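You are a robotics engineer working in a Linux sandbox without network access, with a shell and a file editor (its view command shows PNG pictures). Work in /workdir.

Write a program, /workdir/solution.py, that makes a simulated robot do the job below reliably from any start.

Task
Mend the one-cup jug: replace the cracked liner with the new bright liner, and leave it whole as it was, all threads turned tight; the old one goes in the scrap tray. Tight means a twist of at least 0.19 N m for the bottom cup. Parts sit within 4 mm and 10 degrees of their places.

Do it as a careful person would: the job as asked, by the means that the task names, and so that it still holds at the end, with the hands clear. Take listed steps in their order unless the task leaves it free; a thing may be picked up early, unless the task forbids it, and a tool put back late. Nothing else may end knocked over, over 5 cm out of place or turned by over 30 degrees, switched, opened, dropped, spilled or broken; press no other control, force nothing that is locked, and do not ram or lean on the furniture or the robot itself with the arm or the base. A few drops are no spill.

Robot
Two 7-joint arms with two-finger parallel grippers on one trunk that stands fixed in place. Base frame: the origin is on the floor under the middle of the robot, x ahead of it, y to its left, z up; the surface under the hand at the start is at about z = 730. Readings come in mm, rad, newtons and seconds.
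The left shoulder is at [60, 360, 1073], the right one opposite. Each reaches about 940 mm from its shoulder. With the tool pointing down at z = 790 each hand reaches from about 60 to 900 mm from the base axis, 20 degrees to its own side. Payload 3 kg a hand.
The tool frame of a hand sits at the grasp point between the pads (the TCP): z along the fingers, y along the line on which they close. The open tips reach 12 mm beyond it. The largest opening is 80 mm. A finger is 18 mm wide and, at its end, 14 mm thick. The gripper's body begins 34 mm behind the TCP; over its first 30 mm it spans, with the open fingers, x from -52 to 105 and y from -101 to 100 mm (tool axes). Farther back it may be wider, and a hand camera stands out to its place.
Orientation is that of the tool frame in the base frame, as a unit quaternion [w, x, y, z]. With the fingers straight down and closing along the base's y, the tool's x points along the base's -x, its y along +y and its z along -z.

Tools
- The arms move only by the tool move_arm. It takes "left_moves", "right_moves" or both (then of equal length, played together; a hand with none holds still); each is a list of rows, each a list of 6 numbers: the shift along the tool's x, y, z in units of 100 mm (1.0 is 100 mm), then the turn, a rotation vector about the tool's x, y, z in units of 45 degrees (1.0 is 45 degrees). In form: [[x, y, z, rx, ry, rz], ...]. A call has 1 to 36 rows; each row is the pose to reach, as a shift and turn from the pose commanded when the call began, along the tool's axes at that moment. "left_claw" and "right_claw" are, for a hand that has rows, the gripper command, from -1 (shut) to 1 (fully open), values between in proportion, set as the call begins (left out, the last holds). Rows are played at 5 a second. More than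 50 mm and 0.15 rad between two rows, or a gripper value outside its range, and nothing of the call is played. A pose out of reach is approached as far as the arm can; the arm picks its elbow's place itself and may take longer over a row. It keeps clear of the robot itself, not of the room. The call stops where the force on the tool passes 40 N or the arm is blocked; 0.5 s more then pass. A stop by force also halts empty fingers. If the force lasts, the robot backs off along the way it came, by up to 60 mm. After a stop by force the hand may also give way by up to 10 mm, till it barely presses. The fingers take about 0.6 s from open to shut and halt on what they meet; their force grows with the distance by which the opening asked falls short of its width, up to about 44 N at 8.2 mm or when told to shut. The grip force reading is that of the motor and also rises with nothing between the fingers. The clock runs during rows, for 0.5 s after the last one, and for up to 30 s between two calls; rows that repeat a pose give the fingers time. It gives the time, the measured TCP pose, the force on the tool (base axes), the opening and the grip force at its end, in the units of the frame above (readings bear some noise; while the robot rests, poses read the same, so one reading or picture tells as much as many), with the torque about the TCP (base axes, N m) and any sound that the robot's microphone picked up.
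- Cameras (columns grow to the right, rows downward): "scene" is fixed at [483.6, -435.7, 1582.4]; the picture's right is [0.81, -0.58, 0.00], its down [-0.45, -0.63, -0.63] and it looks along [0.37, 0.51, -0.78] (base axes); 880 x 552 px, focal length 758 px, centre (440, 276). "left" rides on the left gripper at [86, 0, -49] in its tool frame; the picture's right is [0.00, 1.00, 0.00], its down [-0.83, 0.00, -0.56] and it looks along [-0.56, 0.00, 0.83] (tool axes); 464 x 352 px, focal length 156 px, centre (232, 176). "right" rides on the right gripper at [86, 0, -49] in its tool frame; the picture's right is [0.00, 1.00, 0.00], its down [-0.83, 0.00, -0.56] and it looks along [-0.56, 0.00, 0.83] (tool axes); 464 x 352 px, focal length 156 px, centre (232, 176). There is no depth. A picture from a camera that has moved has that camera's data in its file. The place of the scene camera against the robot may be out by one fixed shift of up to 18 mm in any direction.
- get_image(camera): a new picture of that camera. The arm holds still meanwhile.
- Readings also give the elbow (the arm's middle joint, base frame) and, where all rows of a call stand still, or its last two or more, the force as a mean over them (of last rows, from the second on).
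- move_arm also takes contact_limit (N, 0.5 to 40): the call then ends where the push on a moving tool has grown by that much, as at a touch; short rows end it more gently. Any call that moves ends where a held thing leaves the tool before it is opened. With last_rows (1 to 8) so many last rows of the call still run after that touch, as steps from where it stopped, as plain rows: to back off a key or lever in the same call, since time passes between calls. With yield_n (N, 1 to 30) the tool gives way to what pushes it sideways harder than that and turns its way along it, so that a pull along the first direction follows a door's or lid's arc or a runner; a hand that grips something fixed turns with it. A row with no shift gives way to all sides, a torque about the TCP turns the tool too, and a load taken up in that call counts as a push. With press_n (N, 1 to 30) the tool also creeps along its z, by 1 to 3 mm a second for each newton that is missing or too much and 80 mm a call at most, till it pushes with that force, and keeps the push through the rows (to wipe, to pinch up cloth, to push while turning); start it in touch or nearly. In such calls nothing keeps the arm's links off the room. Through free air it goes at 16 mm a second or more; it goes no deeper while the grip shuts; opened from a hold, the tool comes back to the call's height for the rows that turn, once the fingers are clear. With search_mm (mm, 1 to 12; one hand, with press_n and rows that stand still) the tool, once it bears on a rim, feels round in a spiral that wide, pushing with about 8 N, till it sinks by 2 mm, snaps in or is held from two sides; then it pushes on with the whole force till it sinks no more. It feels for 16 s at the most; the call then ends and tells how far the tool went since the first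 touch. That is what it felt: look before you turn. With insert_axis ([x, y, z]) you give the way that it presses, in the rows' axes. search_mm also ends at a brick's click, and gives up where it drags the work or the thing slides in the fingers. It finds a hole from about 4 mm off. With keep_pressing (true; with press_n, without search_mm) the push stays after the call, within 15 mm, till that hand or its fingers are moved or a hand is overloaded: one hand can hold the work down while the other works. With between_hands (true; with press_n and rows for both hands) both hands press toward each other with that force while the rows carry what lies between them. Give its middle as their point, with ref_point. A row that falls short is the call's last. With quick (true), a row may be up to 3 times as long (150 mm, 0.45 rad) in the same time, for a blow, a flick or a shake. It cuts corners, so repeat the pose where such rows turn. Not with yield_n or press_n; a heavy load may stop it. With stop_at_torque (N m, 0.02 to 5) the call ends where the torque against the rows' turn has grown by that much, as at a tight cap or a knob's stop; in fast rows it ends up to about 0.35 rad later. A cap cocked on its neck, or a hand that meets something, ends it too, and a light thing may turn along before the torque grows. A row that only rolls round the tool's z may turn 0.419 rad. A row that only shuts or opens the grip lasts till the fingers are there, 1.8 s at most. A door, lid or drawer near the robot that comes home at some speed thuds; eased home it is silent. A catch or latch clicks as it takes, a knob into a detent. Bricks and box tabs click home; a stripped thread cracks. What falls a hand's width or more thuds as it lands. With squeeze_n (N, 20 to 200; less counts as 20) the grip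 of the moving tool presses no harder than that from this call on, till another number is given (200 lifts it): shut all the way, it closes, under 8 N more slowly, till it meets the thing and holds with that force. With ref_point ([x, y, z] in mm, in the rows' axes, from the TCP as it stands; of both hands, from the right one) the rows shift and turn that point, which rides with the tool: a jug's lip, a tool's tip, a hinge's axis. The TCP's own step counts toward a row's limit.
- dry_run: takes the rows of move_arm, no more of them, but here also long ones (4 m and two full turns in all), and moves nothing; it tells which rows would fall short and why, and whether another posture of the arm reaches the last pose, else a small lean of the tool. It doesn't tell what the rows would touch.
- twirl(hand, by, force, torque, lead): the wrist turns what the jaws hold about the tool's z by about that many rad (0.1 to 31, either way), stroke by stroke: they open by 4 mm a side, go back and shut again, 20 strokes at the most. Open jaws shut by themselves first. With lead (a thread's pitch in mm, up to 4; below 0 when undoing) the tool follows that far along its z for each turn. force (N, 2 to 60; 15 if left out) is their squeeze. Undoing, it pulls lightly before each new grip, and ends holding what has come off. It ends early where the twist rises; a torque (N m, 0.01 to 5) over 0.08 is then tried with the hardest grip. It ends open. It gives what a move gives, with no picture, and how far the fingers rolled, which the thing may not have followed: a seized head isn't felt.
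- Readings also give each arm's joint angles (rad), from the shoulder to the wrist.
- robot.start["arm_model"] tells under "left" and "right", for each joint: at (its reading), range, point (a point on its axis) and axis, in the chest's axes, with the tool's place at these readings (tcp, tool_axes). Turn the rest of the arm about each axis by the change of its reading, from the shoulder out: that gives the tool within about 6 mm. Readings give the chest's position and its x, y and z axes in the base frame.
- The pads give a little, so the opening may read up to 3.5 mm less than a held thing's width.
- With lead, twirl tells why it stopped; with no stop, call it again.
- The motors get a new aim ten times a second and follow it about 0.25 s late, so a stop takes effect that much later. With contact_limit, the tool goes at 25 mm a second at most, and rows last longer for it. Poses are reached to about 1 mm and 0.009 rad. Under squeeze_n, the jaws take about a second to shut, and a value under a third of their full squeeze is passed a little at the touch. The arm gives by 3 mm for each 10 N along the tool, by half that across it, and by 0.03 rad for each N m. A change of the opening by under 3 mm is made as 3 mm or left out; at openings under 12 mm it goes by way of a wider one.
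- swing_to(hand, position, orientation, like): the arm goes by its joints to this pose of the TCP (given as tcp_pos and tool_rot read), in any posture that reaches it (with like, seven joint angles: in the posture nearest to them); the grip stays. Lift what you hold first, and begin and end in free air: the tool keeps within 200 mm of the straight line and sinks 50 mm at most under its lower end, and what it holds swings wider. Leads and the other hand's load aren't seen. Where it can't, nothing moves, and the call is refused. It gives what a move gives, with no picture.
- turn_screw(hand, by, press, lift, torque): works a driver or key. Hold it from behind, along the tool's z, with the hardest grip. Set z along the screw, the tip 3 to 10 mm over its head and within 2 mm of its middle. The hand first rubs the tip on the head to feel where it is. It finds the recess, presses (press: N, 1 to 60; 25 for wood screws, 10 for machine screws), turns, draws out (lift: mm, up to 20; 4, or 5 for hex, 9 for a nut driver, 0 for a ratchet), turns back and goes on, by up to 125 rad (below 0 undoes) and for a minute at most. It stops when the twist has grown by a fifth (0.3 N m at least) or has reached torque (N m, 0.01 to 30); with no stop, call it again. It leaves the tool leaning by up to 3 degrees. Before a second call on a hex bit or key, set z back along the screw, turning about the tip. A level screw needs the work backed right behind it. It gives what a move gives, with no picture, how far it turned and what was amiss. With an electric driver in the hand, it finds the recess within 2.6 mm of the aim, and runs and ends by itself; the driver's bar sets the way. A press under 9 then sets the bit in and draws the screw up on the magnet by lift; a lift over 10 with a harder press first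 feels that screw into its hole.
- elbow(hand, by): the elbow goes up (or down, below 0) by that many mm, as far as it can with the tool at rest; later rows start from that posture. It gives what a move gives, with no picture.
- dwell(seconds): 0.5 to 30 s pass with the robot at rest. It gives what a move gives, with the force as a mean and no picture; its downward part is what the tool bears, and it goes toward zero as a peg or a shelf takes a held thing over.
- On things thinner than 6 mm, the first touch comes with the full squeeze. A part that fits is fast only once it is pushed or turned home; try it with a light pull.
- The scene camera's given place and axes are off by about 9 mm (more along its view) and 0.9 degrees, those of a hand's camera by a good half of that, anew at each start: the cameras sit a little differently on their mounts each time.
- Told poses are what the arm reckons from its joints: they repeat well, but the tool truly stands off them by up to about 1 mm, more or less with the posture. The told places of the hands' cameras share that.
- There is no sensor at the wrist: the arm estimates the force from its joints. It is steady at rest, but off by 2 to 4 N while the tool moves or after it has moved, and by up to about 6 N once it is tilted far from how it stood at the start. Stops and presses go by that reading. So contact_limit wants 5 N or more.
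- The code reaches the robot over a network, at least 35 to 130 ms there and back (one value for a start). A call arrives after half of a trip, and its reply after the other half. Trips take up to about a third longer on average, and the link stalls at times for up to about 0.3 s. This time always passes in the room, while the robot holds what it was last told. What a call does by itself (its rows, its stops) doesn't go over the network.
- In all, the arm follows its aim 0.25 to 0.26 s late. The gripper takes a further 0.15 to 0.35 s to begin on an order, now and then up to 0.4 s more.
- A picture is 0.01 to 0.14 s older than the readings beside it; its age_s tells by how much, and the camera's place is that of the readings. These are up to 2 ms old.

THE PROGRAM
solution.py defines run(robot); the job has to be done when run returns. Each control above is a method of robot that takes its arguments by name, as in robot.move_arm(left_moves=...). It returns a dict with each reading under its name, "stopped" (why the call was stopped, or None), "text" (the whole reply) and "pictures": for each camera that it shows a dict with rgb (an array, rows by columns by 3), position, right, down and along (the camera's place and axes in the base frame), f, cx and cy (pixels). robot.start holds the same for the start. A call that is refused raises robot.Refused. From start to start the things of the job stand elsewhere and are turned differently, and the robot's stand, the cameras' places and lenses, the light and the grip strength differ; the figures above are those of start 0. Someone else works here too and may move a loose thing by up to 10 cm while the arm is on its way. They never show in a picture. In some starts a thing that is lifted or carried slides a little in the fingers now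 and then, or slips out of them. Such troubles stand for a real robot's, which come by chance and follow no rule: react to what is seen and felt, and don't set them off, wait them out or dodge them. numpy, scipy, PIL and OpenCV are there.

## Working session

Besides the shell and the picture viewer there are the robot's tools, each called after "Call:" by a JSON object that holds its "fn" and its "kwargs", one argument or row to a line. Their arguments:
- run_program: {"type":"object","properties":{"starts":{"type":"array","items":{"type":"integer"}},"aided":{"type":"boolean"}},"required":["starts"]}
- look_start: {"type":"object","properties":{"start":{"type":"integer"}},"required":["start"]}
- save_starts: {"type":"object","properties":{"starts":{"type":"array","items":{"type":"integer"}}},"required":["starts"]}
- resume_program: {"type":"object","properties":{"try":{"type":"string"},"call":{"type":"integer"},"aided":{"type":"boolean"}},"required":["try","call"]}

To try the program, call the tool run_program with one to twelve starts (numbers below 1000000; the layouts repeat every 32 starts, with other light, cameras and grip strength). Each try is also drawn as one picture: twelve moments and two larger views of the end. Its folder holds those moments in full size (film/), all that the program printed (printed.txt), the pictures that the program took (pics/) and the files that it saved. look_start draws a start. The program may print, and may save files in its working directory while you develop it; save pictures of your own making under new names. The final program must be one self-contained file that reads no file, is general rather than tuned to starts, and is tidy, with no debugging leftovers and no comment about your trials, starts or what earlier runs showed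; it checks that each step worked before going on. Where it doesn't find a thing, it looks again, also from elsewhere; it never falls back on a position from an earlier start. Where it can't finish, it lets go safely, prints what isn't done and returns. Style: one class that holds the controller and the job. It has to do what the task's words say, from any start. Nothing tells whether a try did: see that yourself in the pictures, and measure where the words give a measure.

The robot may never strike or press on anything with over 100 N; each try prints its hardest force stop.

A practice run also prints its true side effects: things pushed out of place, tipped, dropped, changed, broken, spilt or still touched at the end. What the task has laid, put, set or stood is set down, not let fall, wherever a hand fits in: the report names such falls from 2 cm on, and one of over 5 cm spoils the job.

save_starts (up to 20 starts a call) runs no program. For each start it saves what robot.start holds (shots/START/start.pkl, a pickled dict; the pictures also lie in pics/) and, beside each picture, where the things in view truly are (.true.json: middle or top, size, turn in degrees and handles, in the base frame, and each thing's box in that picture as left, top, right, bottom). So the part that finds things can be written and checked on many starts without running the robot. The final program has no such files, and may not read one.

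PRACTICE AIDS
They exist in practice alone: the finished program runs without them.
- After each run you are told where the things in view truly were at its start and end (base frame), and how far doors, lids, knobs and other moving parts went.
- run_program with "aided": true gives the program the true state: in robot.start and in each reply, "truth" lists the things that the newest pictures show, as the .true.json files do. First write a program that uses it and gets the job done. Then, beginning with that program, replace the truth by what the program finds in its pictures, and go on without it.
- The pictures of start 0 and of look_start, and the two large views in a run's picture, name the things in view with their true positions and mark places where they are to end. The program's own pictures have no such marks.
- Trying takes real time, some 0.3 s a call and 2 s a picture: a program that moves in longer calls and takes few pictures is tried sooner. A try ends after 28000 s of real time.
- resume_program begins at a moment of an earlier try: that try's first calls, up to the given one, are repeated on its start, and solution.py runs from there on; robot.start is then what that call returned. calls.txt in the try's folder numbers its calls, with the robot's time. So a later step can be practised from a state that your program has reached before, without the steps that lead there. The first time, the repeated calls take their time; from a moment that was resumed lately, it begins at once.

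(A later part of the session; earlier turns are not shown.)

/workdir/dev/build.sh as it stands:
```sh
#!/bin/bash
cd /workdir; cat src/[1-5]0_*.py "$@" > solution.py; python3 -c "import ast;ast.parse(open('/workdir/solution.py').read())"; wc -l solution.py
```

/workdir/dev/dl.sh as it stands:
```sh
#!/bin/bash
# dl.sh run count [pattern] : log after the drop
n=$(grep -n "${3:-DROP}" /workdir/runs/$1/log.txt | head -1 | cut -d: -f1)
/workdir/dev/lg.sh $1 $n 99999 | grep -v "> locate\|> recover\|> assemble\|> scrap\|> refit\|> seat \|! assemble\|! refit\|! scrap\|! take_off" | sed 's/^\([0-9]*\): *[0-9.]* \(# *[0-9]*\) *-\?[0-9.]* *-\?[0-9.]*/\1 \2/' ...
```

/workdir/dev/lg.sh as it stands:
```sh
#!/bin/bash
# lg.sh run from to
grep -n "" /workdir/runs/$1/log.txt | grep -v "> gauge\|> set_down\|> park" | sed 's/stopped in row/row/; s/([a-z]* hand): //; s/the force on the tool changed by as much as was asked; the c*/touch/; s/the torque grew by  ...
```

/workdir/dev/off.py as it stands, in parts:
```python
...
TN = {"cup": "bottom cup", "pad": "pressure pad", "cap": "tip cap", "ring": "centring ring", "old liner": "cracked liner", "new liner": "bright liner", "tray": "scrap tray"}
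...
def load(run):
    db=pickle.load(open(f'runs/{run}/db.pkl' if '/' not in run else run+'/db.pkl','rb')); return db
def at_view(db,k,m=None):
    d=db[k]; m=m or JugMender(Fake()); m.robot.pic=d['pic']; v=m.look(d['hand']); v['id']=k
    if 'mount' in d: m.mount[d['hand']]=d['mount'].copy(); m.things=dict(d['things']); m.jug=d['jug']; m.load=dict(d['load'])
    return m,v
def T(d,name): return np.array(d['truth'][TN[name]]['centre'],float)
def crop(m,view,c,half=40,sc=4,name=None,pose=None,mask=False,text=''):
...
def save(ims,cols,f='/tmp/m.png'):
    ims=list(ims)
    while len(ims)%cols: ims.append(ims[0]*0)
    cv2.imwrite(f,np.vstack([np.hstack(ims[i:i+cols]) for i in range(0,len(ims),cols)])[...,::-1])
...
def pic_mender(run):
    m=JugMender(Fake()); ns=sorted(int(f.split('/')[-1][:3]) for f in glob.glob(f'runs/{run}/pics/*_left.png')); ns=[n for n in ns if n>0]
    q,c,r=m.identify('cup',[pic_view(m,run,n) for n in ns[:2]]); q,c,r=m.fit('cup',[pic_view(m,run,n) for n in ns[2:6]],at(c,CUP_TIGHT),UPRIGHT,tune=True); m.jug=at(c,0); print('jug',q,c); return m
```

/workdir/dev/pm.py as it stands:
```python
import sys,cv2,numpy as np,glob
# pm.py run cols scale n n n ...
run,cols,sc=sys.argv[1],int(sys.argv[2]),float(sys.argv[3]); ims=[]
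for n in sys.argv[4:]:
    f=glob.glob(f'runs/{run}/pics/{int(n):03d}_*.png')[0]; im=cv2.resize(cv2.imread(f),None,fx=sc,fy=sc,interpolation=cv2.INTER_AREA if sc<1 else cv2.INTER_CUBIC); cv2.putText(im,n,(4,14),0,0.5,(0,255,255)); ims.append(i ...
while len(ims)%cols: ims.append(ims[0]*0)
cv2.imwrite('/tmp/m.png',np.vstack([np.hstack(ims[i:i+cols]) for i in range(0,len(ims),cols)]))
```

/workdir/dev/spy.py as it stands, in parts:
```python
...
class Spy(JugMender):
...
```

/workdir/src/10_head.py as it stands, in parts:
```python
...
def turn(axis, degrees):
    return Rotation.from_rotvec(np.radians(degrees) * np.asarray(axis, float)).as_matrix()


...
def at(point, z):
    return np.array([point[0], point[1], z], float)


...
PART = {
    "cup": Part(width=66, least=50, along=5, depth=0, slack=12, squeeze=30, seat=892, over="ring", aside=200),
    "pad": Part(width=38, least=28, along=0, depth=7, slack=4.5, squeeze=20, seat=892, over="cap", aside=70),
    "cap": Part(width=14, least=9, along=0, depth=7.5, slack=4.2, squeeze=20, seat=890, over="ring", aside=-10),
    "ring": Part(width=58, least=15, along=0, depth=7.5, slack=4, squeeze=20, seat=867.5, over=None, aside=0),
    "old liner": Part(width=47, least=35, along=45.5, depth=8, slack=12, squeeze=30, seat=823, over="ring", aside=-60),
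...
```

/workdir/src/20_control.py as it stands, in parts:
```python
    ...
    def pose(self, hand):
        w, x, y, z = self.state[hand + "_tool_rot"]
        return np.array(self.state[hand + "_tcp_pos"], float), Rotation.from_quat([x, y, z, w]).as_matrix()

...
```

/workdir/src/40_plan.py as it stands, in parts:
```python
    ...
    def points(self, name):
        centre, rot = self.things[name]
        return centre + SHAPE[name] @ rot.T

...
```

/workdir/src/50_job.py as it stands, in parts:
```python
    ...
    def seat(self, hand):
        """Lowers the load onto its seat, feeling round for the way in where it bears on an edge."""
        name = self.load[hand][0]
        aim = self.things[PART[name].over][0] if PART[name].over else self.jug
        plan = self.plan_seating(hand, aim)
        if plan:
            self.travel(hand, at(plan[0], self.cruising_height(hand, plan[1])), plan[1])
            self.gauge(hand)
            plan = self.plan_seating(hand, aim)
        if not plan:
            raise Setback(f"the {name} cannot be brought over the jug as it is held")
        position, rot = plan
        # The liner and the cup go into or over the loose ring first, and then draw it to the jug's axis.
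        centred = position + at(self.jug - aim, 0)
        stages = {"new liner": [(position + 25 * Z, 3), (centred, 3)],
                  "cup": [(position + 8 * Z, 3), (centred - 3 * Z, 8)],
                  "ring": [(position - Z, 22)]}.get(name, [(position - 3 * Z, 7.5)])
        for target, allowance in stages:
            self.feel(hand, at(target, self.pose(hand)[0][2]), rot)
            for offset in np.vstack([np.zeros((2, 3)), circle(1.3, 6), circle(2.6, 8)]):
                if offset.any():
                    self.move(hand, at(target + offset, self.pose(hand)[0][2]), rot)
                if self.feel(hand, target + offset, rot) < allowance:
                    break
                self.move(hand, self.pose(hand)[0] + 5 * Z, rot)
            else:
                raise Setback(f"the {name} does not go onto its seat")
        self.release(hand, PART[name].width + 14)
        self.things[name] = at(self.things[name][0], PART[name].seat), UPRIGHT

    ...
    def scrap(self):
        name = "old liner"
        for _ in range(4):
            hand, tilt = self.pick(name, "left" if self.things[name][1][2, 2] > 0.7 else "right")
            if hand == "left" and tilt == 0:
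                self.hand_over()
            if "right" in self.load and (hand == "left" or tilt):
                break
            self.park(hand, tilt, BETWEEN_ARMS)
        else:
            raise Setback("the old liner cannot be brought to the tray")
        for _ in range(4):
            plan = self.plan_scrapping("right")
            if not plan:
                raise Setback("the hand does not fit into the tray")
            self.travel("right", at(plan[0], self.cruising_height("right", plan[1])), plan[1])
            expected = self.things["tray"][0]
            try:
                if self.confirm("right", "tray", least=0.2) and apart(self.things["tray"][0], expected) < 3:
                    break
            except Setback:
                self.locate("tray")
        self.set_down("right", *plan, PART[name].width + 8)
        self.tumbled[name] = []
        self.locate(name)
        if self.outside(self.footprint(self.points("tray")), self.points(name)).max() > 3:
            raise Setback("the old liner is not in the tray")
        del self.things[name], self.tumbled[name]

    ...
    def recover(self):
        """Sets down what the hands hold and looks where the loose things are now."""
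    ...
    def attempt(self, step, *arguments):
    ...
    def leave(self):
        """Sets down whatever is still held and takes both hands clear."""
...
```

Call:
{"fn": "resume_program", "kwargs": {
  "try": "053_start209",
  "call": 320,
  "aided": true
}}

```text
start 209: the program ran to its end; ended at 505 s after 24 calls; force stops 0; side effects: rw cup is still touched; picture: runs/056_start209/film.png
truly, at the start (base frame, mm): one-cup jug middle [808.0, 110.0, 802.0], turned -90.0 degrees; bright liner middle [803.0, 286.0, 799.0], turned -153.0 degrees; bottom cup middle [808.0, 130.0, 885.0], turned -90.0 degrees; scrap top [675.0, -114.0, 734.0], turned -101.0 degrees; scrap tray middle [675.0, -114.0, 747.0], turned -101.0 degrees; pump bellows middle [758.0, 575.0, 744.0], turned -90.0 degrees
truly, at the end (base frame, mm): one-cup jug middle [799.0, 111.0, 802.0], turned -119.0 degrees; bright liner middle [809.0, 128.0, 823.0], turned 153.0 degrees; bottom cup middle [809.0, 129.0, 885.0], turned -68.0 degrees; cracked liner middle [680.0, -123.0, 758.0], turned -12.0 degrees; scrap top [676.0, -124.0, 734.0], turned -101.0 degrees; leaflet middle [1067.0, 73.0, 973.0], turned -88.0 degrees; scrap tray middle [676.0, -124.0, 747.0], turned -101.0 degrees
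{'name': 'bottom cup', 'centre': [809.0, 129.0, 885.0], 'size': [66.0, 66.0, 68.0], 'yaw': -39.0, 'tilt': 0, 'foot_top_z': [850.0, 919.0]} -90.0
0.12 (-111.0, -60.0); 0.13 (-113.0, -63.0); 0.15 (-115.0, -64.0); 0.16 (-117.0, -66.0); 0.44 (-119.0, -68.0); 1.09 (-119.0, -68.0);
```

```bash
cd /workdir; cat dev/res.py; sed -n '196,224p' runs/053_start200/calls.txt | awk '{printf "%s %s %s; ", $1,$2,substr($4,1,3)}'
```

```text
def restore(s, run, k):
    db = pickle.load(open(f"/workdir/runs/{run}/db.pkl", "rb")); d = db[k]
    for e in db[:k + 1]: s.mount[e["hand"]] = e["mount"].copy()
    s.things = dict(d["things"]); s.load = dict(d["load"]); s.jug = d["jug"]
def tru(s, name, cam="left"):
    s.robot.get_image(camera=cam); t = s.robot.truth.get(TN[name])
    if TN[name] not in s.robot.seen: s.robot.get_image(camera="scene"); t = s.robot.truth.get(TN[name])
    return t and (t["centre"], t["tilt"], t["size"], TN[name] in s.robot.seen)
196 303.1 mov; 197 303.2 get; 198 303.6 dry; 199 305.4 mov; 200 307.2 mov; 201 307.3 get; 202 308.3 mov; 203 310.4 mov; 204 313.3 mov; 205 313.4 dry; 206 316.2 mov; 207 318.6 mov; 208 318.7 get; 209 318.9 dry; 210 319.9 mov; 211 323.9 mov; 212 325.5 mov; 213 326.7 mov; 214 328.2 mov; 215 328.3 get; 216 328.7 dry; 217 331.1 mov; 218 332.5 mov; 219 332.6 get; 220 333.7 mov; 221 336.9 mov; 222 339.0 mov; 223 339.1 dry; 224 340.8 mov; 
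```

```bash
cd /workdir; python3 - <<'EOF' > dev/e21.py
exec(open('dev/off.py').read())
import io,contextlib
with contextlib.redirect_stdout(io.StringIO()): m=pic_mender('053_start200')
print(f'''
def run(robot):
    s = Spy(robot); s.mount["left"] = np.array({m.mount['left'].tolist()}); s.jug = np.array({m.jug.tolist()})
    for n in ("ring", "new liner", "cap", "pad"): s.things[n] = at(s.jug, PART[n].seat), UPRIGHT
    s.things["tray"] = np.array([767, -151, 747.5]), turn(Z, -76); s.things["cup"] = at(s.pose("left")[0], 800), UPRIGHT; s.tumbled["cup"] = []; s.fitted = 5; s.setbacks = 8
    try: s.recover(); s.attempt(s.assemble); s.attempt(s.tighten); s.leave()
    except Exception: print(traceback.format_exc()[-500:])
    s.f.close(); pickle.dump(s.db, open("db.pkl", "wb"))
''')
EOF
dev/build.sh dev/spy.py dev/e21.py
```

```text
1138 solution.py
```

Call:
{"fn": "resume_program", "kwargs": {
  "try": "053_start200",
  "call": 224,
  "aided": true
}}

```text
start 200: the program ran to its end; ended at 549 s after 120 calls; force stops 0; side effects: none; picture: runs/057_start200/film.png
truly, at the start (base frame, mm): one-cup jug middle [708.0, 60.0, 802.0], turned -90.0 degrees; bright liner middle [722.0, 255.0, 799.0], turned -106.0 degrees; bottom cup middle [708.0, 80.0, 885.0], turned -90.0 degrees; scrap top [774.0, -150.0, 734.0], turned -76.0 degrees; scrap tray middle [774.0, -150.0, 747.0], turned -76.0 degrees; pump bellows middle [658.0, 525.0, 744.0], turned -90.0 degrees; leaflet middle [967.0, 30.0, 973.0], turned -90.0 degrees; pump spring middle [733.0, 520.0, 743.0], turned -90.0 degrees
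truly, at the end (base frame, mm): one-cup jug middle [709.0, 59.0, 802.0], turned -89.0 degrees; bottom cup middle [709.0, 79.0, 885.0], turned 161.0 degrees; cracked liner middle [769.0, -155.0, 758.0], turned 3.0 degrees; scrap top [767.0, -151.0, 734.0], turned -76.0 degrees
```

```bash
cd /workdir; W=140 dev/lg.sh 057_start200 | grep "cup\|plan_\|stroke\|!" | grep -v "> " | cut -d: -f2- | cut -c14- | head -44; python3 dev/pm.py 053_start200 3 1 256 265 267 >/dev/null; ls runs/053_start200/pics | grep "^2[56].*png" | tr '\n' ' '
```

```text
.1 1.0 identify cup [0, 1] q 0.74 [658.1 390.6 764.2] axis [ 0. 0. -1.] err [0.1 1.6 0.2] tt 180
.2 1.0 identify cup [2, 3] q 0.66 [656.6 389.3 764.2] axis [ 0. 0. -1.] err [-1.4 0.3 0.2] tt 180
.2 1.0 plan_grip left cup (([656.3, 389.3, 771.7]), ([ 0., -8., 0.]))
0.2 1.0 identify cup [2, 3, 7] q 0.62 [658.1 389.3 764.2] axis [ 0. 0. -1.] err [0.1 0.3 0.2] tt 180
0.2 1.0 confirm left cup True
0.2 1.0 grip left cup [657.9, 389.4, 772.1] w 65.1
0.2 1.0 plan_parking left (([565.3, 275.1, 770.6]), ([ 0., 76., 0.]))
0.1 1.0 identify cup [9, 10] q 0.82 [561.2 276.1 763. ] axis [-1. -0. 0.] err [ 0.2 -0.9 0. ] tt 90
0.1 1.0 plan_grip left cup (([555.3, 276.1, 767.1]), ([ 0.1, -12. , 0.5]))
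0.1 1.0 identify cup [9, 10, 11] q 0.85 [560.9 276.4 763. ] axis [-1. -0. 0.] err [-0.1 -0.6 0. ] tt 90
0.1 1.0 confirm left cup True
.1 1.0 grip left cup [555.3, 276.1, 766.6] w 64.7
.1 1.0 plan_parking left (([561.1, 275.1, 772.4]), ([ 0., 78., 0.]))
0.1 1.0 fit cup [12] q 0.25 [557.7 274.6 968. ] moved [ 0. 0. -1.9] err [-0.3 -0.4 -2. ] tt 0 
0.0 1.0 plan_grip left cup (([557.6, 275.1, 769.2]), ([ 0., -0., 0.]))
0.1 1.0 fit cup [13] q 0.92 [557.6 274.9 764.2] moved [-0. -0.3 0. ] err [-0.4 -0.1 0.2] tt 0 
0.1 1.0 confirm left cup True
0.1 1.0 grip left cup [558.5, 275.4, 769.0] w 65.1
0.1 1.0 plan_seating left (([708.4, 80.1, 896.8]), ([ 0., -0., 0.]))
.1 1.0 fit cup [14] q 0.53 [708.3 80.4 957. ] moved [0. 0. 0.3] err [-0.7 0.4 0. ] tt 0 
.1 1.0 plan_seating left (([708.4, 80.1, 896.5]), ([ 0., -0., 0.]))
.1 1.0 fit cup [15] q 0.69 [706.5 79. 892. ] moved [-1. -1.2 0. ] err [-0.5 -0. 0. ] tt 0 
.1 1.0 confirm left cup True
.1 1.0 seated cup True
.3 1.0 grip left cup [707.4, 79.5, 896.6] w 65.5
0.3 1.0 stroke 276 256.16943020299107 [708.0, 79.9, 894.1] q7 -2.911
.2 1.0 grip left cup [708.1, 80.2, 895.2] w 65.5
0.3 1.0 stroke 276 256.62779643909573 [708.0, 79.9, 892.8] q7 -3.173
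.2 1.0 grip left cup [707.5, 79.5, 892.6] w 65.1
0.3 1.0 stroke 276 256.91427533666115 [707.5, 79.9, 890.6] q7 -3.194
.2 1.0 grip left cup [707.4, 80.9, 890.0] w 65.5
0.1 1.0 stroke 276 122.15460192189151 [707.9, 81.0, 889.5] q7 -0.846
.3 1.0 grip left cup [706.9, 80.0, 890.1] w 65.1
.3 1.0 stroke 60 3.2085636527326216 [708.0, 79.3, 890.0] q7 1.365
.3 1.0 grip left cup [707.1, 79.9, 888.6] w 65.1
.3 1.0 stroke 60 1.2032113697747207 [707.6, 79.7, 888.6] q7 1.569
.3 1.0 grip left cup [707.8, 79.7, 889.7] w 65.5
.3 1.0 stroke 60 0.802140913183166 [707.9, 79.9, 889.9] q7 1.604
.3 1.0 grip left cup [708.0, 79.8, 889.9] w 65.1
.0 1.0 fit cup [16, 17] q 0.91 [708.1 79.4 884.7] moved [ 0.6 -0.8 -3.3] err [-0.9 0.4 -0.3] tt 0 
.0 1.0 cup_height 884.6505304462481
252_left.png 256_left.png 265_left.png 267_left.png 269_left.png 
```

```bash
cd /workdir; dev/build.sh dev/spy.py; awk 'length>120{print FILENAME": "FNR": "length}' src/*
```

```text
1129 solution.py
```

Call:
{"fn": "run_program", "kwargs": {
  "starts": [212,213,214,215,216,217,218,219,220,221,222,223],
  "aided": true
}}

```text
start 212: the program ran to its end; ended at 437 s after 282 calls; force stops 0; side effects: none; picture: runs/058_start212/film.png
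truly, at the start (base frame, mm): one-cup jug middle [758.0, 160.0, 802.0], turned -90.0 degrees; bright liner middle [746.0, 385.0, 799.0], turned -6.0 degrees; bottom cup middle [758.0, 180.0, 885.0], turned -90.0 degrees; scrap top [721.0, -20.0, 734.0], turned -100.0 degrees; scrap tray middle [721.0, -20.0, 747.0], turned -100.0 degrees; pump bellows middle [708.0, 625.0, 744.0], turned -90.0 degrees
truly, at the end (base frame, mm): one-cup jug middle [758.0, 158.0, 802.0], turned -89.0 degrees; bottom cup middle [758.0, 179.0, 885.0], turned -88.0 degrees; cracked liner middle [715.0, -16.0, 758.0], turned -9.0 degrees; scrap top [721.0, -20.0, 734.0], turned -100.0 degrees
The jug is mended.
rel yaw 1.0

start 213: the program ran to its end; ended at 446 s after 271 calls; force stops 0; side effects: none; picture: runs/058_start213/film.png
truly, at the start (base frame, mm): one-cup jug middle [708.0, 10.0, 802.0], turned -90.0 degrees; bright liner middle [748.0, 255.0, 799.0], turned -93.0 degrees; bottom cup middle [708.0, 30.0, 885.0], turned -90.0 degrees; scrap top [597.0, -184.0, 734.0], turned -91.0 degrees; scrap tray middle [597.0, -184.0, 747.0], turned -91.0 degrees; leaflet middle [964.0, -13.0, 973.0], turned -92.0 degrees
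truly, at the end (base frame, mm): one-cup jug middle [709.0, 9.0, 802.0], turned -90.0 degrees; bottom cup middle [709.0, 30.0, 885.0], turned -86.0 degrees; cracked liner middle [590.0, -185.0, 758.0], turned -2.0 degrees; scrap top [597.0, -184.0, 734.0], turned -91.0 degrees; scrap tray middle [597.0, -184.0, 747.0], turned -91.0 degrees
The jug is mended.
rel yaw 4.0

start 214: the program ran to its end; ended at 566 s after 382 calls; force stops 0; side effects: none; picture: runs/058_start214/film.png
truly, at the start (base frame, mm): one-cup jug middle [708.0, 110.0, 802.0], turned -90.0 degrees; bright liner middle [743.0, 412.0, 799.0], turned 122.0 degrees; bottom cup middle [708.0, 130.0, 885.0], turned -90.0 degrees; scrap top [691.0, -89.0, 734.0], turned -122.0 degrees; scrap tray middle [691.0, -89.0, 747.0], turned -122.0 degrees
truly, at the end (base frame, mm): one-cup jug middle [708.0, 108.0, 802.0], turned -89.0 degrees; bottom cup middle [708.0, 129.0, 885.0], turned -87.0 degrees; cracked liner middle [684.0, -83.0, 758.0], turned -32.0 degrees; scrap top [691.0, -89.0, 734.0], turned -122.0 degrees; pump bellows middle [658.0, 575.0, 744.0], turned -90.0 degrees
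Setback: the pad slipped out of the fingers.
Setback: the pad does not go onto its seat.
The jug is mended.
rel yaw 2.0

start 215: the program ran to its end; ended at 428 s after 271 calls; force stops 0; side effects: none; picture: runs/058_start215/film.png
truly, at the start (base frame, mm): one-cup jug middle [708.0, 10.0, 802.0], turned -90.0 degrees; bright liner middle [732.0, 171.0, 799.0], turned -24.0 degrees; bottom cup middle [708.0, 30.0, 885.0], turned -90.0 degrees; scrap top [662.0, -166.0, 734.0], turned -95.0 degrees; scrap tray middle [662.0, -166.0, 747.0], turned -95.0 degrees; pump bellows middle [658.0, 475.0, 744.0], turned -90.0 degrees; pump spring middle [733.0, 470.0, 743.0], turned -90.0 degrees; press cap middle [813.0, 450.0, 737.0], turned -90.0 degrees
truly, at the end (base frame, mm): one-cup jug middle [709.0, 10.0, 802.0], turned -88.0 degrees; bottom cup middle [709.0, 30.0, 885.0], turned -85.0 degrees; cracked liner middle [674.0, -166.0, 758.0], turned -5.0 degrees; scrap top [662.0, -166.0, 734.0], turned -95.0 degrees; pump bellows middle [658.0, 475.0, 744.0], turned -90.0 degrees; scrap tray middle [662.0, -166.0, 747.0], turned -95.0 degrees; pump spring middle [733.0, 470.0, 743.0], turned -90.0 degrees
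The jug is mended.
rel yaw 3.0

start 216: the program ran to its end; ended at 451 s after 286 calls; force stops 0; side effects: none; picture: runs/058_start216/film.png
truly, at the start (base frame, mm): one-cup jug middle [708.0, -40.0, 802.0], turned -90.0 degrees; bright liner middle [770.0, 169.0, 799.0], turned -170.0 degrees; bottom cup middle [708.0, -20.0, 885.0], turned -90.0 degrees; scrap top [612.0, -282.0, 734.0], turned -70.0 degrees; pump bellows middle [658.0, 425.0, 744.0], turned -90.0 degrees; pump spring middle [733.0, 420.0, 743.0], turned -90.0 degrees; press cap middle [813.0, 400.0, 737.0], turned -90.0 degrees; scrap tray middle [612.0, -282.0, 747.0], turned -70.0 degrees; pump collar middle [823.0, 490.0, 741.0], turned -90.0 degrees
truly, at the end (base frame, mm): one-cup jug middle [708.0, -41.0, 802.0], turned -90.0 degrees; bottom cup middle [708.0, -21.0, 885.0], turned -87.0 degrees; cracked liner middle [596.0, -289.0, 758.0], turned -160.0 degrees; scrap top [612.0, -282.0, 734.0], turned -70.0 degrees; scrap tray middle [612.0, -282.0, 747.0], turned -70.0 degrees
The jug is mended.
rel yaw 3.0

start 217: the program ran to its end; ended at 477 s after 303 calls; force stops 0; side effects: none; picture: runs/058_start217/film.png
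truly, at the start (base frame, mm): one-cup jug middle [708.0, 9.0, 802.0], turned -90.0 degrees; bright liner middle [812.0, 47.0, 799.0], turned -57.0 degrees; bottom cup middle [708.0, 30.0, 885.0], turned -90.0 degrees; scrap top [562.0, -104.0, 734.0], turned -76.0 degrees; scrap tray middle [562.0, -104.0, 747.0], turned -76.0 degrees
truly, at the end (base frame, mm): one-cup jug middle [708.0, 8.0, 802.0], turned -89.0 degrees; bottom cup middle [708.0, 29.0, 885.0], turned -87.0 degrees; cracked liner middle [571.0, -102.0, 758.0], turned 15.0 degrees; scrap top [562.0, -104.0, 734.0], turned -76.0 degrees; pump bellows middle [658.0, 475.0, 744.0], turned -90.0 degrees; scrap tray middle [562.0, -104.0, 747.0], turned -76.0 degrees; pump spring middle [733.0, 470.0, 743.0], turned -90.0 degrees
Setback: the pad is not where it was.
The jug is mended.
rel yaw 2.0

start 218: the program ran to its end; ended at 430 s after 271 calls; force stops 0; side effects: none; picture: runs/058_start218/film.png
truly, at the start (base frame, mm): one-cup jug middle [708.0, 10.0, 802.0], turned -90.0 degrees; bright liner middle [778.0, 160.0, 799.0], turned -55.0 degrees; bottom cup middle [708.0, 30.0, 885.0], turned -90.0 degrees; scrap top [670.0, -175.0, 734.0], turned -79.0 degrees; scrap tray middle [670.0, -175.0, 747.0], turned -79.0 degrees; pump bellows middle [658.0, 475.0, 744.0], turned -90.0 degrees; pump spring middle [733.0, 470.0, 743.0], turned -90.0 degrees; leaflet middle [962.0, -7.0, 973.0], turned -90.0 degrees
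truly, at the end (base frame, mm): one-cup jug middle [709.0, 9.0, 802.0], turned -89.0 degrees; bottom cup middle [708.0, 29.0, 885.0], turned -85.0 degrees; cracked liner middle [673.0, -174.0, 758.0], turned 10.0 degrees; scrap top [670.0, -175.0, 734.0], turned -79.0 degrees; pump bellows middle [658.0, 475.0, 744.0], turned -90.0 degrees; scrap tray middle [670.0, -175.0, 747.0], turned -79.0 degrees; pump spring middle [733.0, 470.0, 743.0], turned -90.0 degrees
The jug is mended.
rel yaw 4.0

start 219: the program ran to its end; ended at 442 s after 268 calls; force stops 0; side effects: none; picture: runs/058_start219/film.png
truly, at the start (base frame, mm): one-cup jug middle [708.0, 110.0, 802.0], turned -90.0 degrees; bright liner middle [657.0, 242.0, 799.0], turned -146.0 degrees; bottom cup middle [708.0, 130.0, 885.0], turned -90.0 degrees; scrap top [669.0, -75.0, 734.0], turned -129.0 degrees; scrap tray middle [669.0, -75.0, 747.0], turned -129.0 degrees; leaflet middle [970.0, 94.0, 973.0], turned -90.0 degrees
truly, at the end (base frame, mm): one-cup jug middle [708.0, 108.0, 802.0], turned -90.0 degrees; bottom cup middle [708.0, 129.0, 885.0], turned -88.0 degrees; cracked liner middle [675.0, -78.0, 758.0], turned -39.0 degrees; scrap top [669.0, -75.0, 734.0], turned -129.0 degrees; pump bellows middle [658.0, 575.0, 744.0], turned -90.0 degrees
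The jug is mended.
rel yaw 2.0

start 220: the program ran to its end; ended at 434 s after 274 calls; force stops 0; side effects: none; picture: runs/058_start220/film.png
truly, at the start (base frame, mm): one-cup jug middle [758.0, 60.0, 802.0], turned -90.0 degrees; bright liner middle [855.0, 246.0, 799.0], turned 99.0 degrees; bottom cup middle [758.0, 80.0, 885.0], turned -90.0 degrees; scrap top [816.0, -189.0, 734.0], turned -105.0 degrees; scrap tray middle [816.0, -189.0, 747.0], turned -105.0 degrees
truly, at the end (base frame, mm): one-cup jug middle [759.0, 59.0, 802.0], turned -90.0 degrees; bottom cup middle [759.0, 79.0, 885.0], turned -89.0 degrees; cracked liner middle [823.0, -190.0, 758.0], turned -14.0 degrees; scrap top [811.0, -187.0, 734.0], turned -105.0 degrees
The jug is mended.
rel yaw 1.0

start 221: the program ran to its end; ended at 426 s after 271 calls; force stops 0; side effects: none; picture: runs/058_start221/film.png
truly, at the start (base frame, mm): one-cup jug middle [758.0, 59.0, 802.0], turned -90.0 degrees; bright liner middle [842.0, 221.0, 799.0], turned 61.0 degrees; bottom cup middle [758.0, 80.0, 885.0], turned -90.0 degrees; scrap top [735.0, -148.0, 734.0], turned -94.0 degrees; pump bellows middle [708.0, 525.0, 744.0], turned -90.0 degrees
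truly, at the end (base frame, mm): one-cup jug middle [759.0, 59.0, 802.0], turned -90.0 degrees; bottom cup middle [759.0, 79.0, 885.0], turned -86.0 degrees; cracked liner middle [707.0, -146.0, 757.0], turned 175.0 degrees; scrap top [735.0, -148.0, 734.0], turned -94.0 degrees
The jug is mended.
rel yaw 4.0

start 222: the program ran to its end; ended at 433 s after 278 calls; force stops 0; side effects: none; picture: runs/058_start222/film.png
truly, at the start (base frame, mm): one-cup jug middle [708.0, 110.0, 802.0], turned -90.0 degrees; bright liner middle [766.0, 282.0, 799.0], turned 176.0 degrees; bottom cup middle [708.0, 130.0, 885.0], turned -90.0 degrees; scrap top [785.0, -137.0, 734.0], turned -64.0 degrees; scrap tray middle [785.0, -137.0, 747.0], turned -64.0 degrees; leaflet middle [976.0, 97.0, 973.0], turned -90.0 degrees
truly, at the end (base frame, mm): one-cup jug middle [709.0, 109.0, 802.0], turned -90.0 degrees; bottom cup middle [709.0, 129.0, 885.0], turned -87.0 degrees; cracked liner middle [797.0, -133.0, 757.0], turned 26.0 degrees; scrap top [780.0, -139.0, 734.0], turned -64.0 degrees
The jug is mended.
rel yaw 3.0

start 223: the program ran to its end; ended at 519 s after 323 calls; force stops 0; side effects: none; picture: runs/058_start223/film.png
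truly, at the start (base frame, mm): one-cup jug middle [808.0, 109.0, 802.0], turned -90.0 degrees; bright liner middle [708.0, 73.0, 799.0], turned -150.0 degrees; bottom cup middle [808.0, 130.0, 885.0], turned -90.0 degrees; scrap top [813.0, -114.0, 734.0], turned -121.0 degrees
truly, at the end (base frame, mm): one-cup jug middle [809.0, 109.0, 802.0], turned -89.0 degrees; bottom cup middle [809.0, 130.0, 885.0], turned -86.0 degrees; cracked liner middle [808.0, -117.0, 757.0], turned -32.0 degrees; scrap top [815.0, -114.0, 734.0], turned -121.0 degrees
Setback: the old liner is not in the tray.
The jug is mended.
rel yaw 3.0
```

```bash
cd /workdir; W=135 dev/dl.sh 058_start214 400 "pad slipped" | grep "pad\|plan_seat" | grep -v "> \|! pick\|confirm left pad True" | cut -d' ' -f2- | head -24; echo; W=135 dev/dl.sh 058_start223 400 "plan_scrapping" | grep "old liner\|plan_scr\|tray\|feel" | grep -v "> " | cut -d' ' -f2- | head -16
```

```text
#199 ! seat left ('the pad slipped out of the fingers')
#203 identify pad [40, 41] q 0.90 [589.7 165.4 738. ] axis [0. 0. 1.] err [-0.3 -0.6 0. ] tt 0
#216 plan_grip left pad (([589.7, 165.4, 745. ]), ([ 0., -0., 0.]))
#219 identify pad [40, 41, 47] q 0.87 [590.1 165.7 738. ] axis [0. 0. 1.] err [ 0.1 -0.3 0. ] tt 0
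#222 grip left pad [590.6, 165.9, 744.9] w 35.8
#223 plan_seating left (([709.4, 131.4, 898.9]), ([ 0., -0., 0.]))
#226 fit pad [48] q 0.83 [708.6 131.3 928.5] moved [0. 0. 2.] err [-0.4 0.3 1.5] tt 1 
#227 plan_seating left (([709.4, 131.4, 896.9]), ([ 0., -0., 0.]))
#274 ! seat left ('the pad does not go onto its seat')
#278 fit pad [49] q 0.83 [558.7 175.6 921.6] moved [ 0. 0. -4.1] err [-0.3 -0.4 1.6] tt 1 
#287 identify pad [50, 51] q 0.88 [558.7 174.6 738. ] axis [0. 0. 1.] err [ 0.7 -0.4 0. ] tt 0
#300 plan_grip left pad (([558.7, 174.6, 745. ]), ([ 0., -0., 0.]))
#303 identify pad [50, 51, 57] q 0.86 [559.1 175.2 738. ] axis [0. 0. 1.] err [1.1 0.2 0. ] tt 0
#306 grip left pad [559.1, 174.6, 745.5] w 35.8
#307 plan_seating left (([707.9, 131.8, 899.5]), ([ 0., -0., 0.]))
#310 fit pad [58] q 0.79 [707.5 132.2 927. ] moved [0. 0. 1.9] err [0.5 0.2 1. ] tt 0 
#311 plan_seating left (([707.9, 131.8, 897.6]), ([ 0., -0., 0.]))
#317 fit pad [59] q 0.88 [708.9 131.5 892. ] moved [0.7 1.4 0. ] err [0.9 0.5 0. ] tt 0 
#317 seated pad True
#325 plan_seating left (([708.4, 131.4, 897.2]), ([ 0., -0., 0.]))
#329 plan_seating left (([708.4, 131.4, 897.6]), ([ 0., -0., 0.]))

#130 plan_scrapping right (([ 813.8, -112.4, 758. ]), ([-2.6, -4.3, 59.3]))
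#133 fit tray [26] q 0.49 [ 813.8 -112.2 747.5] moved [-0. 0.1 0. ] err [0.8 1.8 0.5] tt 0 
#133 confirm right tray True
#135 feel right [814.1, -113.0, 758.3] above 4.3
#143 identify old liner [27, 28] q 0.74 [ 844. -132.6 757.5] axis [0.5 0.9 0. ] err [ 6. -4.6 0.5] tt 90
#148 identify old liner [29, 30] q 0.85 [ 842.8 -124. 757.5] axis [0.5 0.9 0. ] err [4.8 4. 0.5] tt 90
#152 identify tray [31, 32] q 0.71 [ 814.2 -112.9 747.5] axis [0. 0. 1.] err [1.2 1.1 0.5] tt 0
#170 plan_grip right old liner (([ 840.5, -122.7, 768.7]), ([-10. , -17.3, 59.9]))
#174 identify old liner [29, 30, 41] q 0.75 [ 841.4 -121.9 757.5] axis [0.5 0.9 0. ] err [3.4 6.1 0.5] tt 90
#174 confirm right old liner True
#176 feel right [839.0, -121.1, 767.8] above -0.9
#177 grip right old liner [839.4, -121.1, 768.1] w 45.9
#178 plan_scrapping right (([ 813.2, -112.6, 768.7]), ([-2.7, -4.2, 59.3]))
#181 fit tray [42] q 0.47 [ 814.5 -114.7 747.5] moved [ 0.3 -1.9 0. ] err [-0.5 -0.7 0.5] tt 0 
#181 confirm right tray True
#183 feel right [813.2, -112.9, 768.7] above 4.0
```

```bash
cd /workdir; grep -n "" runs/058_start214/log.txt | awk -F: '/#227/{f=1} f' | grep "feel\|stop" | head -12 | cut -c1-150 | sed 's/  */ /g'; grep "fit cap" runs/058_start214/log.txt | tail -4 | cut -c20-150; cat > dev/t15.py <<'EOF'
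exec(open('dev/off.py').read())
db=load('058_start214'); ims=[]
for k in (46,48,58):
    m,v=at_view(db,k); d=db[k]
    if 'left' in m.load:
        p,r=d['pose']; c=p+r@m.load['left'][1]; print(k,p,'model',c,'true',T(d,'pad'),d['truth'][TN['pad']]['tilt'],'cap',T(d,'cap')); ims.append(crop(m,v,c,60,3,'pad',(c,UPRIGHT),False,str(k)))
db=load('058_start223')
for k in (27,28):
    m,v=at_view(db,k); d=db[k]; ims.append(crop(m,v,T(d,'old liner'),60,3,'tray',m.things['tray'],False,str(k))); print(T(d,'old liner'),T(d,'tray'))
save(ims,4)
EOF
python3 dev/t15.py
```

```text
167: 335.6 #228 0.1 0.7 feel left [709.3, 131.2, 933.5] above 0.1
168: 339.3 #229 0.1 0.7 stop left [710.0, 131.2, 902.4] stopped in row 16 (left hand): the force on the tool changed by as much as was aske
169: 339.3 #229 0.1 0.7 feel left [710.0, 131.2, 902.4] above 8.5
170: 342.0 #231 0.1 0.7 stop left [709.1, 131.0, 902.4] stopped in row 6 (left hand): the force on the tool changed by as much as was asked
171: 342.0 #231 0.1 0.7 feel left [709.1, 131.0, 902.4] above 8.5
172: 345.6 #234 0.1 0.7 stop left [710.7, 130.7, 902.3] stopped in row 6 (left hand): the force on the tool changed by as much as was asked
173: 345.6 #234 0.1 0.7 feel left [710.7, 130.7, 902.3] above 8.4
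174: 349.2 #237 0.1 0.7 stop left [710.2, 132.5, 902.4] stopped in row 6 (left hand): the force on the tool changed by as much as was asked
175: 349.2 #237 0.1 0.7 feel left [710.2, 132.5, 902.4] above 8.5
176: 352.8 #240 0.1 0.7 stop left [708.6, 132.2, 902.2] stopped in row 5 (left hand): the force on the tool changed by as much as was asked
177: 352.8 #240 0.1 0.7 feel left [708.6, 132.2, 902.2] above 8.3
178: 356.3 #243 0.1 0.7 stop left [709.1, 131.3, 902.5] stopped in row 5 (left hand): the force on the tool changed by as much as was asked
.6          fit cap [37] q 0.65 [708.5 130.6 914.4] moved [0.  0.  2.9] err [-0.5  0.6  1.4] truetilt 0 
.6        fit cap [38] q 0.80 [708.9 131.1 890. ] moved [0.8 1.  0. ] err [-0.1  0.1  0. ] truetilt 0 
.7        fit cap [46] q 0.82 [708.9 131.4 890. ] moved [0.8 1.2 0. ] err [-0.1  0.4  0. ] truetilt 0 
.7        fit cap [56] q 0.81 [707.9 131.8 890. ] moved [-0.2  1.7  0. ] err [-0.1  0.8  0. ] truetilt 0 
48 [709.1 131.3 933.4] model [708.64 131.3  926.5 ] true [709. 131. 927.] 1 cap [709. 131. 890.]
58 [707.5 132.2 932.6] model [707.53 132.2  925.1 ] true [707. 132. 926.] 0 cap [708. 131. 890.]
[ 838. -128.  757.] [ 813. -114.  747.]
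[ 838. -128.  757.] [ 813. -114.  747.]
```

View /tmp/m.png

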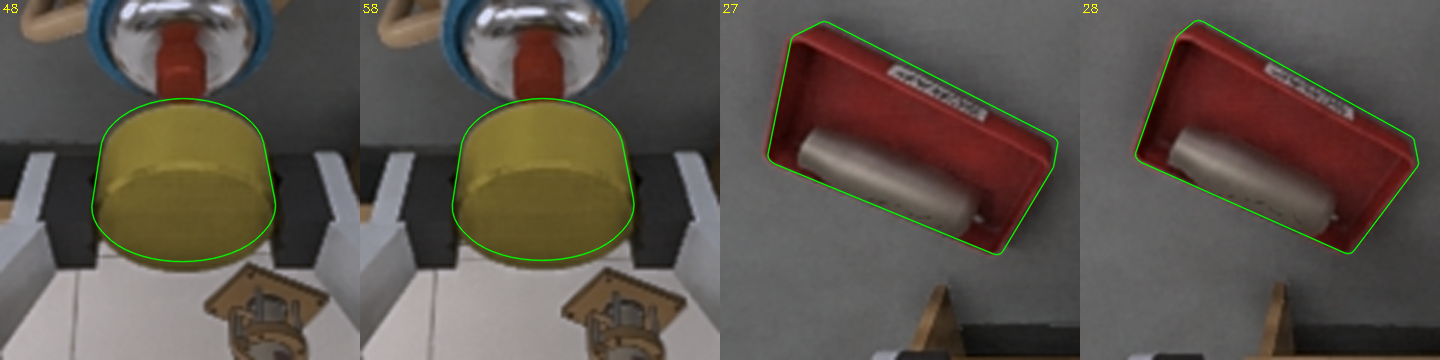

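```bash
cd /workdir; python3 - <<'EOF'
def sub(f,a,b):
    s=open(f).read(); assert s.count(a)==1,(f,a,s.count(a)); open(f,'w').write(s.replace(a,b))
J='src/50_job.py'
sub(J,'''        stages = {"new liner": [(position + 25 * Z, 3), (centred, 3)],
                  "cup": [(position + 8 * Z, 3), (centred - 3 * Z, 8)],
                  "ring": [(position - Z, 22)]}.get(name, [(position - 3 * Z, 7.5)])
''','''        stages = {"ring": [(position - Z, 22)],
                  "new liner": [(position + 25 * Z, 3), (centred, 3)],
                  "cap": [(position - 3 * Z, 7.5)],
                  "pad": [(position - 3 * Z, 10.5)],
                  "cup": [(position + 8 * Z, 3), (centred - 3 * Z, 8)]}[name]
''')
sub(J,'''self.points(name)).max() > 3:''','''self.points(name)).max() > 10:''')
EOF
dev/build.sh dev/spy.py
```

```text
1131 solution.py
```

Call:
{"fn": "run_program", "kwargs": {
  "starts": [224,225,226,227,228,229,230,231,237,241,236,255],
  "aided": true
}}

```text
start 224: the program ran to its end; ended at 451 s after 267 calls; force stops 0; side effects: none; picture: runs/059_start224/film.png
truly, at the start (base frame, mm): one-cup jug middle [758.0, 59.0, 802.0], turned -90.0 degrees; bright liner middle [651.0, 187.0, 799.0], turned -21.0 degrees; bottom cup middle [758.0, 80.0, 885.0], turned -90.0 degrees; scrap top [793.0, -166.0, 734.0], turned -73.0 degrees; scrap tray middle [793.0, -166.0, 747.0], turned -73.0 degrees
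truly, at the end (base frame, mm): one-cup jug middle [759.0, 58.0, 802.0], turned -89.0 degrees; bottom cup middle [758.0, 79.0, 885.0], turned -88.0 degrees; cracked liner middle [798.0, -167.0, 758.0], turned 18.0 degrees; scrap top [793.0, -166.0, 734.0], turned -73.0 degrees
The jug is mended.
rel yaw 1.0

start 225: the program ran to its end; ended at 467 s after 296 calls; force stops 0; side effects: none; picture: runs/059_start225/film.png
truly, at the start (base frame, mm): one-cup jug middle [708.0, 10.0, 802.0], turned -90.0 degrees; bright liner middle [672.0, 218.0, 799.0], turned -151.0 degrees; bottom cup middle [708.0, 30.0, 885.0], turned -90.0 degrees; scrap top [738.0, -228.0, 734.0], turned -108.0 degrees; scrap tray middle [738.0, -228.0, 747.0], turned -108.0 degrees
truly, at the end (base frame, mm): one-cup jug middle [708.0, 9.0, 802.0], turned -90.0 degrees; bottom cup middle [708.0, 30.0, 885.0], turned -89.0 degrees; cracked liner middle [763.0, -237.0, 758.0], turned -17.0 degrees; scrap top [738.0, -228.0, 734.0], turned -108.0 degrees; pump bellows middle [658.0, 475.0, 744.0], turned -90.0 degrees; pump spring middle [733.0, 470.0, 743.0], turned -90.0 degrees; scrap tray middle [738.0, -228.0, 747.0], turned -108.0 degrees
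Setback: the cap is not where it was.
The jug is mended.
rel yaw 1.0

start 226: the program ran to its end; ended at 434 s after 272 calls; force stops 0; side effects: none; picture: runs/059_start226/film.png
truly, at the start (base frame, mm): one-cup jug middle [758.0, 59.0, 802.0], turned -90.0 degrees; bright liner middle [659.0, 64.0, 799.0], turned -125.0 degrees; bottom cup middle [758.0, 80.0, 885.0], turned -90.0 degrees; scrap top [683.0, -136.0, 734.0], turned -125.0 degrees; scrap tray middle [683.0, -136.0, 747.0], turned -125.0 degrees
truly, at the end (base frame, mm): one-cup jug middle [759.0, 58.0, 802.0], turned -90.0 degrees; bottom cup middle [759.0, 79.0, 885.0], turned -88.0 degrees; cracked liner middle [692.0, -143.0, 758.0], turned -35.0 degrees; scrap top [683.0, -136.0, 734.0], turned -125.0 degrees; scrap tray middle [683.0, -136.0, 747.0], turned -125.0 degrees; pump bellows middle [708.0, 525.0, 744.0], turned -90.0 degrees
The jug is mended.
rel yaw 2.0

start 227: the program ran to its end; ended at 453 s after 286 calls; force stops 0; side effects: none; picture: runs/059_start227/film.png
truly, at the start (base frame, mm): one-cup jug middle [758.0, 60.0, 802.0], turned -90.0 degrees; bright liner middle [582.0, 145.0, 799.0], turned 23.0 degrees; bottom cup middle [758.0, 80.0, 885.0], turned -90.0 degrees; scrap top [826.0, -202.0, 734.0], turned -71.0 degrees; scrap tray middle [826.0, -202.0, 747.0], turned -71.0 degrees
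truly, at the end (base frame, mm): one-cup jug middle [759.0, 59.0, 802.0], turned -90.0 degrees; bottom cup middle [759.0, 79.0, 885.0], turned -87.0 degrees; cracked liner middle [844.0, -197.0, 757.0], turned 18.0 degrees; scrap top [823.0, -204.0, 734.0], turned -72.0 degrees
The jug is mended.
rel yaw 3.0

start 228: the program ran to its end; ended at 438 s after 269 calls; force stops 0; side effects: none; picture: runs/059_start228/film.png
truly, at the start (base frame, mm): one-cup jug middle [758.0, 110.0, 802.0], turned -90.0 degrees; bright liner middle [692.0, 276.0, 799.0], turned -22.0 degrees; bottom cup middle [758.0, 130.0, 885.0], turned -90.0 degrees; scrap top [701.0, -105.0, 734.0], turned -104.0 degrees; scrap tray middle [701.0, -105.0, 747.0], turned -104.0 degrees
truly, at the end (base frame, mm): one-cup jug middle [759.0, 109.0, 802.0], turned -89.0 degrees; bottom cup middle [758.0, 129.0, 885.0], turned -87.0 degrees; cracked liner middle [699.0, -103.0, 758.0], turned -15.0 degrees; scrap top [701.0, -105.0, 734.0], turned -104.0 degrees
The jug is mended.
rel yaw 2.0

start 229: the program ran to its end; ended at 433 s after 277 calls; force stops 0; side effects: none; picture: runs/059_start229/film.png
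truly, at the start (base frame, mm): one-cup jug middle [708.0, 10.0, 802.0], turned -90.0 degrees; bright liner middle [728.0, 177.0, 799.0], turned -113.0 degrees; bottom cup middle [708.0, 30.0, 885.0], turned -90.0 degrees; scrap top [793.0, -203.0, 734.0], turned -84.0 degrees; scrap tray middle [793.0, -203.0, 747.0], turned -84.0 degrees
truly, at the end (base frame, mm): one-cup jug middle [709.0, 9.0, 802.0], turned -89.0 degrees; bottom cup middle [709.0, 30.0, 885.0], turned -89.0 degrees; cracked liner middle [809.0, -202.0, 757.0], turned 6.0 degrees; scrap top [789.0, -204.0, 734.0], turned -84.0 degrees; pump bellows middle [658.0, 475.0, 744.0], turned -90.0 degrees; pump spring middle [733.0, 470.0, 743.0], turned -90.0 degrees
The jug is mended.
rel yaw 0.0

start 230: the program ran to its end; ended at 435 s after 271 calls; force stops 0; side effects: none; picture: runs/059_start230/film.png
truly, at the start (base frame, mm): one-cup jug middle [758.0, 159.0, 802.0], turned -90.0 degrees; bright liner middle [751.0, 319.0, 799.0], turned 67.0 degrees; bottom cup middle [758.0, 180.0, 885.0], turned -90.0 degrees; scrap top [780.0, -56.0, 734.0], turned -115.0 degrees; scrap tray middle [780.0, -56.0, 747.0], turned -115.0 degrees; leaflet middle [1018.0, 121.0, 973.0], turned -92.0 degrees
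truly, at the end (base frame, mm): one-cup jug middle [759.0, 159.0, 802.0], turned -90.0 degrees; bottom cup middle [759.0, 180.0, 885.0], turned -89.0 degrees; cracked liner middle [771.0, -49.0, 758.0], turned 155.0 degrees
The jug is mended.
rel yaw 1.0

start 231: the program ran to its end; ended at 458 s after 276 calls; force stops 0; side effects: none; picture: runs/059_start231/film.png
truly, at the start (base frame, mm): one-cup jug middle [758.0, 9.0, 802.0], turned -90.0 degrees; bright liner middle [788.0, 197.0, 799.0], turned -34.0 degrees; bottom cup middle [758.0, 30.0, 885.0], turned -90.0 degrees; scrap top [804.0, -252.0, 734.0], turned -120.0 degrees; scrap tray middle [804.0, -252.0, 747.0], turned -120.0 degrees
truly, at the end (base frame, mm): one-cup jug middle [759.0, 8.0, 802.0], turned -89.0 degrees; bottom cup middle [758.0, 29.0, 885.0], turned -88.0 degrees; cracked liner middle [800.0, -251.0, 758.0], turned -29.0 degrees; scrap top [804.0, -252.0, 734.0], turned -120.0 degrees
The jug is mended.
rel yaw 1.0

start 237: the program ran to its end; ended at 454 s after 270 calls; force stops 0; side effects: none; picture: runs/059_start237/film.png
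truly, at the start (base frame, mm): one-cup jug middle [808.0, 109.0, 802.0], turned -90.0 degrees; bright liner middle [769.0, 236.0, 799.0], turned 156.0 degrees; bottom cup middle [808.0, 130.0, 885.0], turned -90.0 degrees; scrap top [742.0, -105.0, 734.0], turned -59.0 degrees; scrap tray middle [742.0, -105.0, 747.0], turned -59.0 degrees
truly, at the end (base frame, mm): one-cup jug middle [809.0, 108.0, 802.0], turned -89.0 degrees; bottom cup middle [809.0, 129.0, 885.0], turned -88.0 degrees; cracked liner middle [718.0, -119.0, 757.0], turned -149.0 degrees; scrap top [742.0, -105.0, 734.0], turned -59.0 degrees
The jug is mended.
rel yaw 1.0

start 241: the program ran to its end; ended at 427 s after 267 calls; force stops 0; side effects: none; picture: runs/059_start241/film.png
truly, at the start (base frame, mm): one-cup jug middle [808.0, 109.0, 802.0], turned -90.0 degrees; bright liner middle [804.0, 286.0, 799.0], turned -153.0 degrees; bottom cup middle [808.0, 130.0, 885.0], turned -90.0 degrees; scrap top [675.0, -114.0, 734.0], turned -101.0 degrees; scrap tray middle [675.0, -114.0, 747.0], turned -101.0 degrees
truly, at the end (base frame, mm): one-cup jug middle [809.0, 108.0, 802.0], turned -90.0 degrees; bottom cup middle [809.0, 129.0, 885.0], turned -90.0 degrees; cracked liner middle [679.0, -111.0, 758.0], turned -10.0 degrees; scrap top [675.0, -114.0, 734.0], turned -101.0 degrees; scrap tray middle [675.0, -114.0, 747.0], turned -101.0 degrees
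The jug is mended.
rel yaw 0.0

start 236: the program ran to its end; ended at 498 s after 303 calls; force stops 0; side effects: none; picture: runs/059_start236/film.png
truly, at the start (base frame, mm): one-cup jug middle [758.0, 60.0, 802.0], turned -90.0 degrees; bright liner middle [861.0, -8.0, 799.0], turned 165.0 degrees; bottom cup middle [758.0, 80.0, 885.0], turned -90.0 degrees; scrap top [620.0, -156.0, 734.0], turned -72.0 degrees; scrap tray middle [620.0, -156.0, 747.0], turned -72.0 degrees
truly, at the end (base frame, mm): one-cup jug middle [759.0, 59.0, 802.0], turned -89.0 degrees; bottom cup middle [758.0, 79.0, 885.0], turned -88.0 degrees; cracked liner middle [611.0, -161.0, 758.0], turned 18.0 degrees; scrap top [620.0, -156.0, 734.0], turned -72.0 degrees; scrap tray middle [620.0, -156.0, 747.0], turned -72.0 degrees
The jug is mended.
rel yaw 1.0

start 255: the program ran to its end; ended at 464 s after 290 calls; force stops 0; side effects: none; picture: runs/059_start255/film.png
truly, at the start (base frame, mm): one-cup jug middle [808.0, 109.0, 802.0], turned -90.0 degrees; bright liner middle [708.0, 73.0, 799.0], turned -150.0 degrees; bottom cup middle [808.0, 130.0, 885.0], turned -90.0 degrees; scrap top [813.0, -114.0, 734.0], turned -121.0 degrees
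truly, at the end (base frame, mm): one-cup jug middle [809.0, 109.0, 802.0], turned -91.0 degrees; bottom cup middle [809.0, 130.0, 885.0], turned -88.0 degrees; cracked liner middle [818.0, -117.0, 757.0], turned -32.0 degrees; scrap top [813.0, -114.0, 734.0], turned -121.0 degrees
The jug is mended.
rel yaw 3.0
```

```bash
cd /workdir; cat >> dev/drop.py <<'EOF'
SALT = 7
PLANS = [[("cup", A, L, "up")], [("cup", T, L, "up")], [("cup", A, L, "over")], [("cap", T, L, "over")], [("cap", A, L, "up")], [("pad", A, L, "over")],
         [("new liner", A, L, "up")], [("new liner", A, L, "over")], [("old liner", "scrap", L, "up")], [("old liner", "scrap", R, "over")], [("pad", T, L, "up")], [("cap", A, L, "over")]]
EOF
rm -rf dev/ctr/*; dev/build.sh dev/spy.py dev/drop.py
```

```text
1168 solution.py
```

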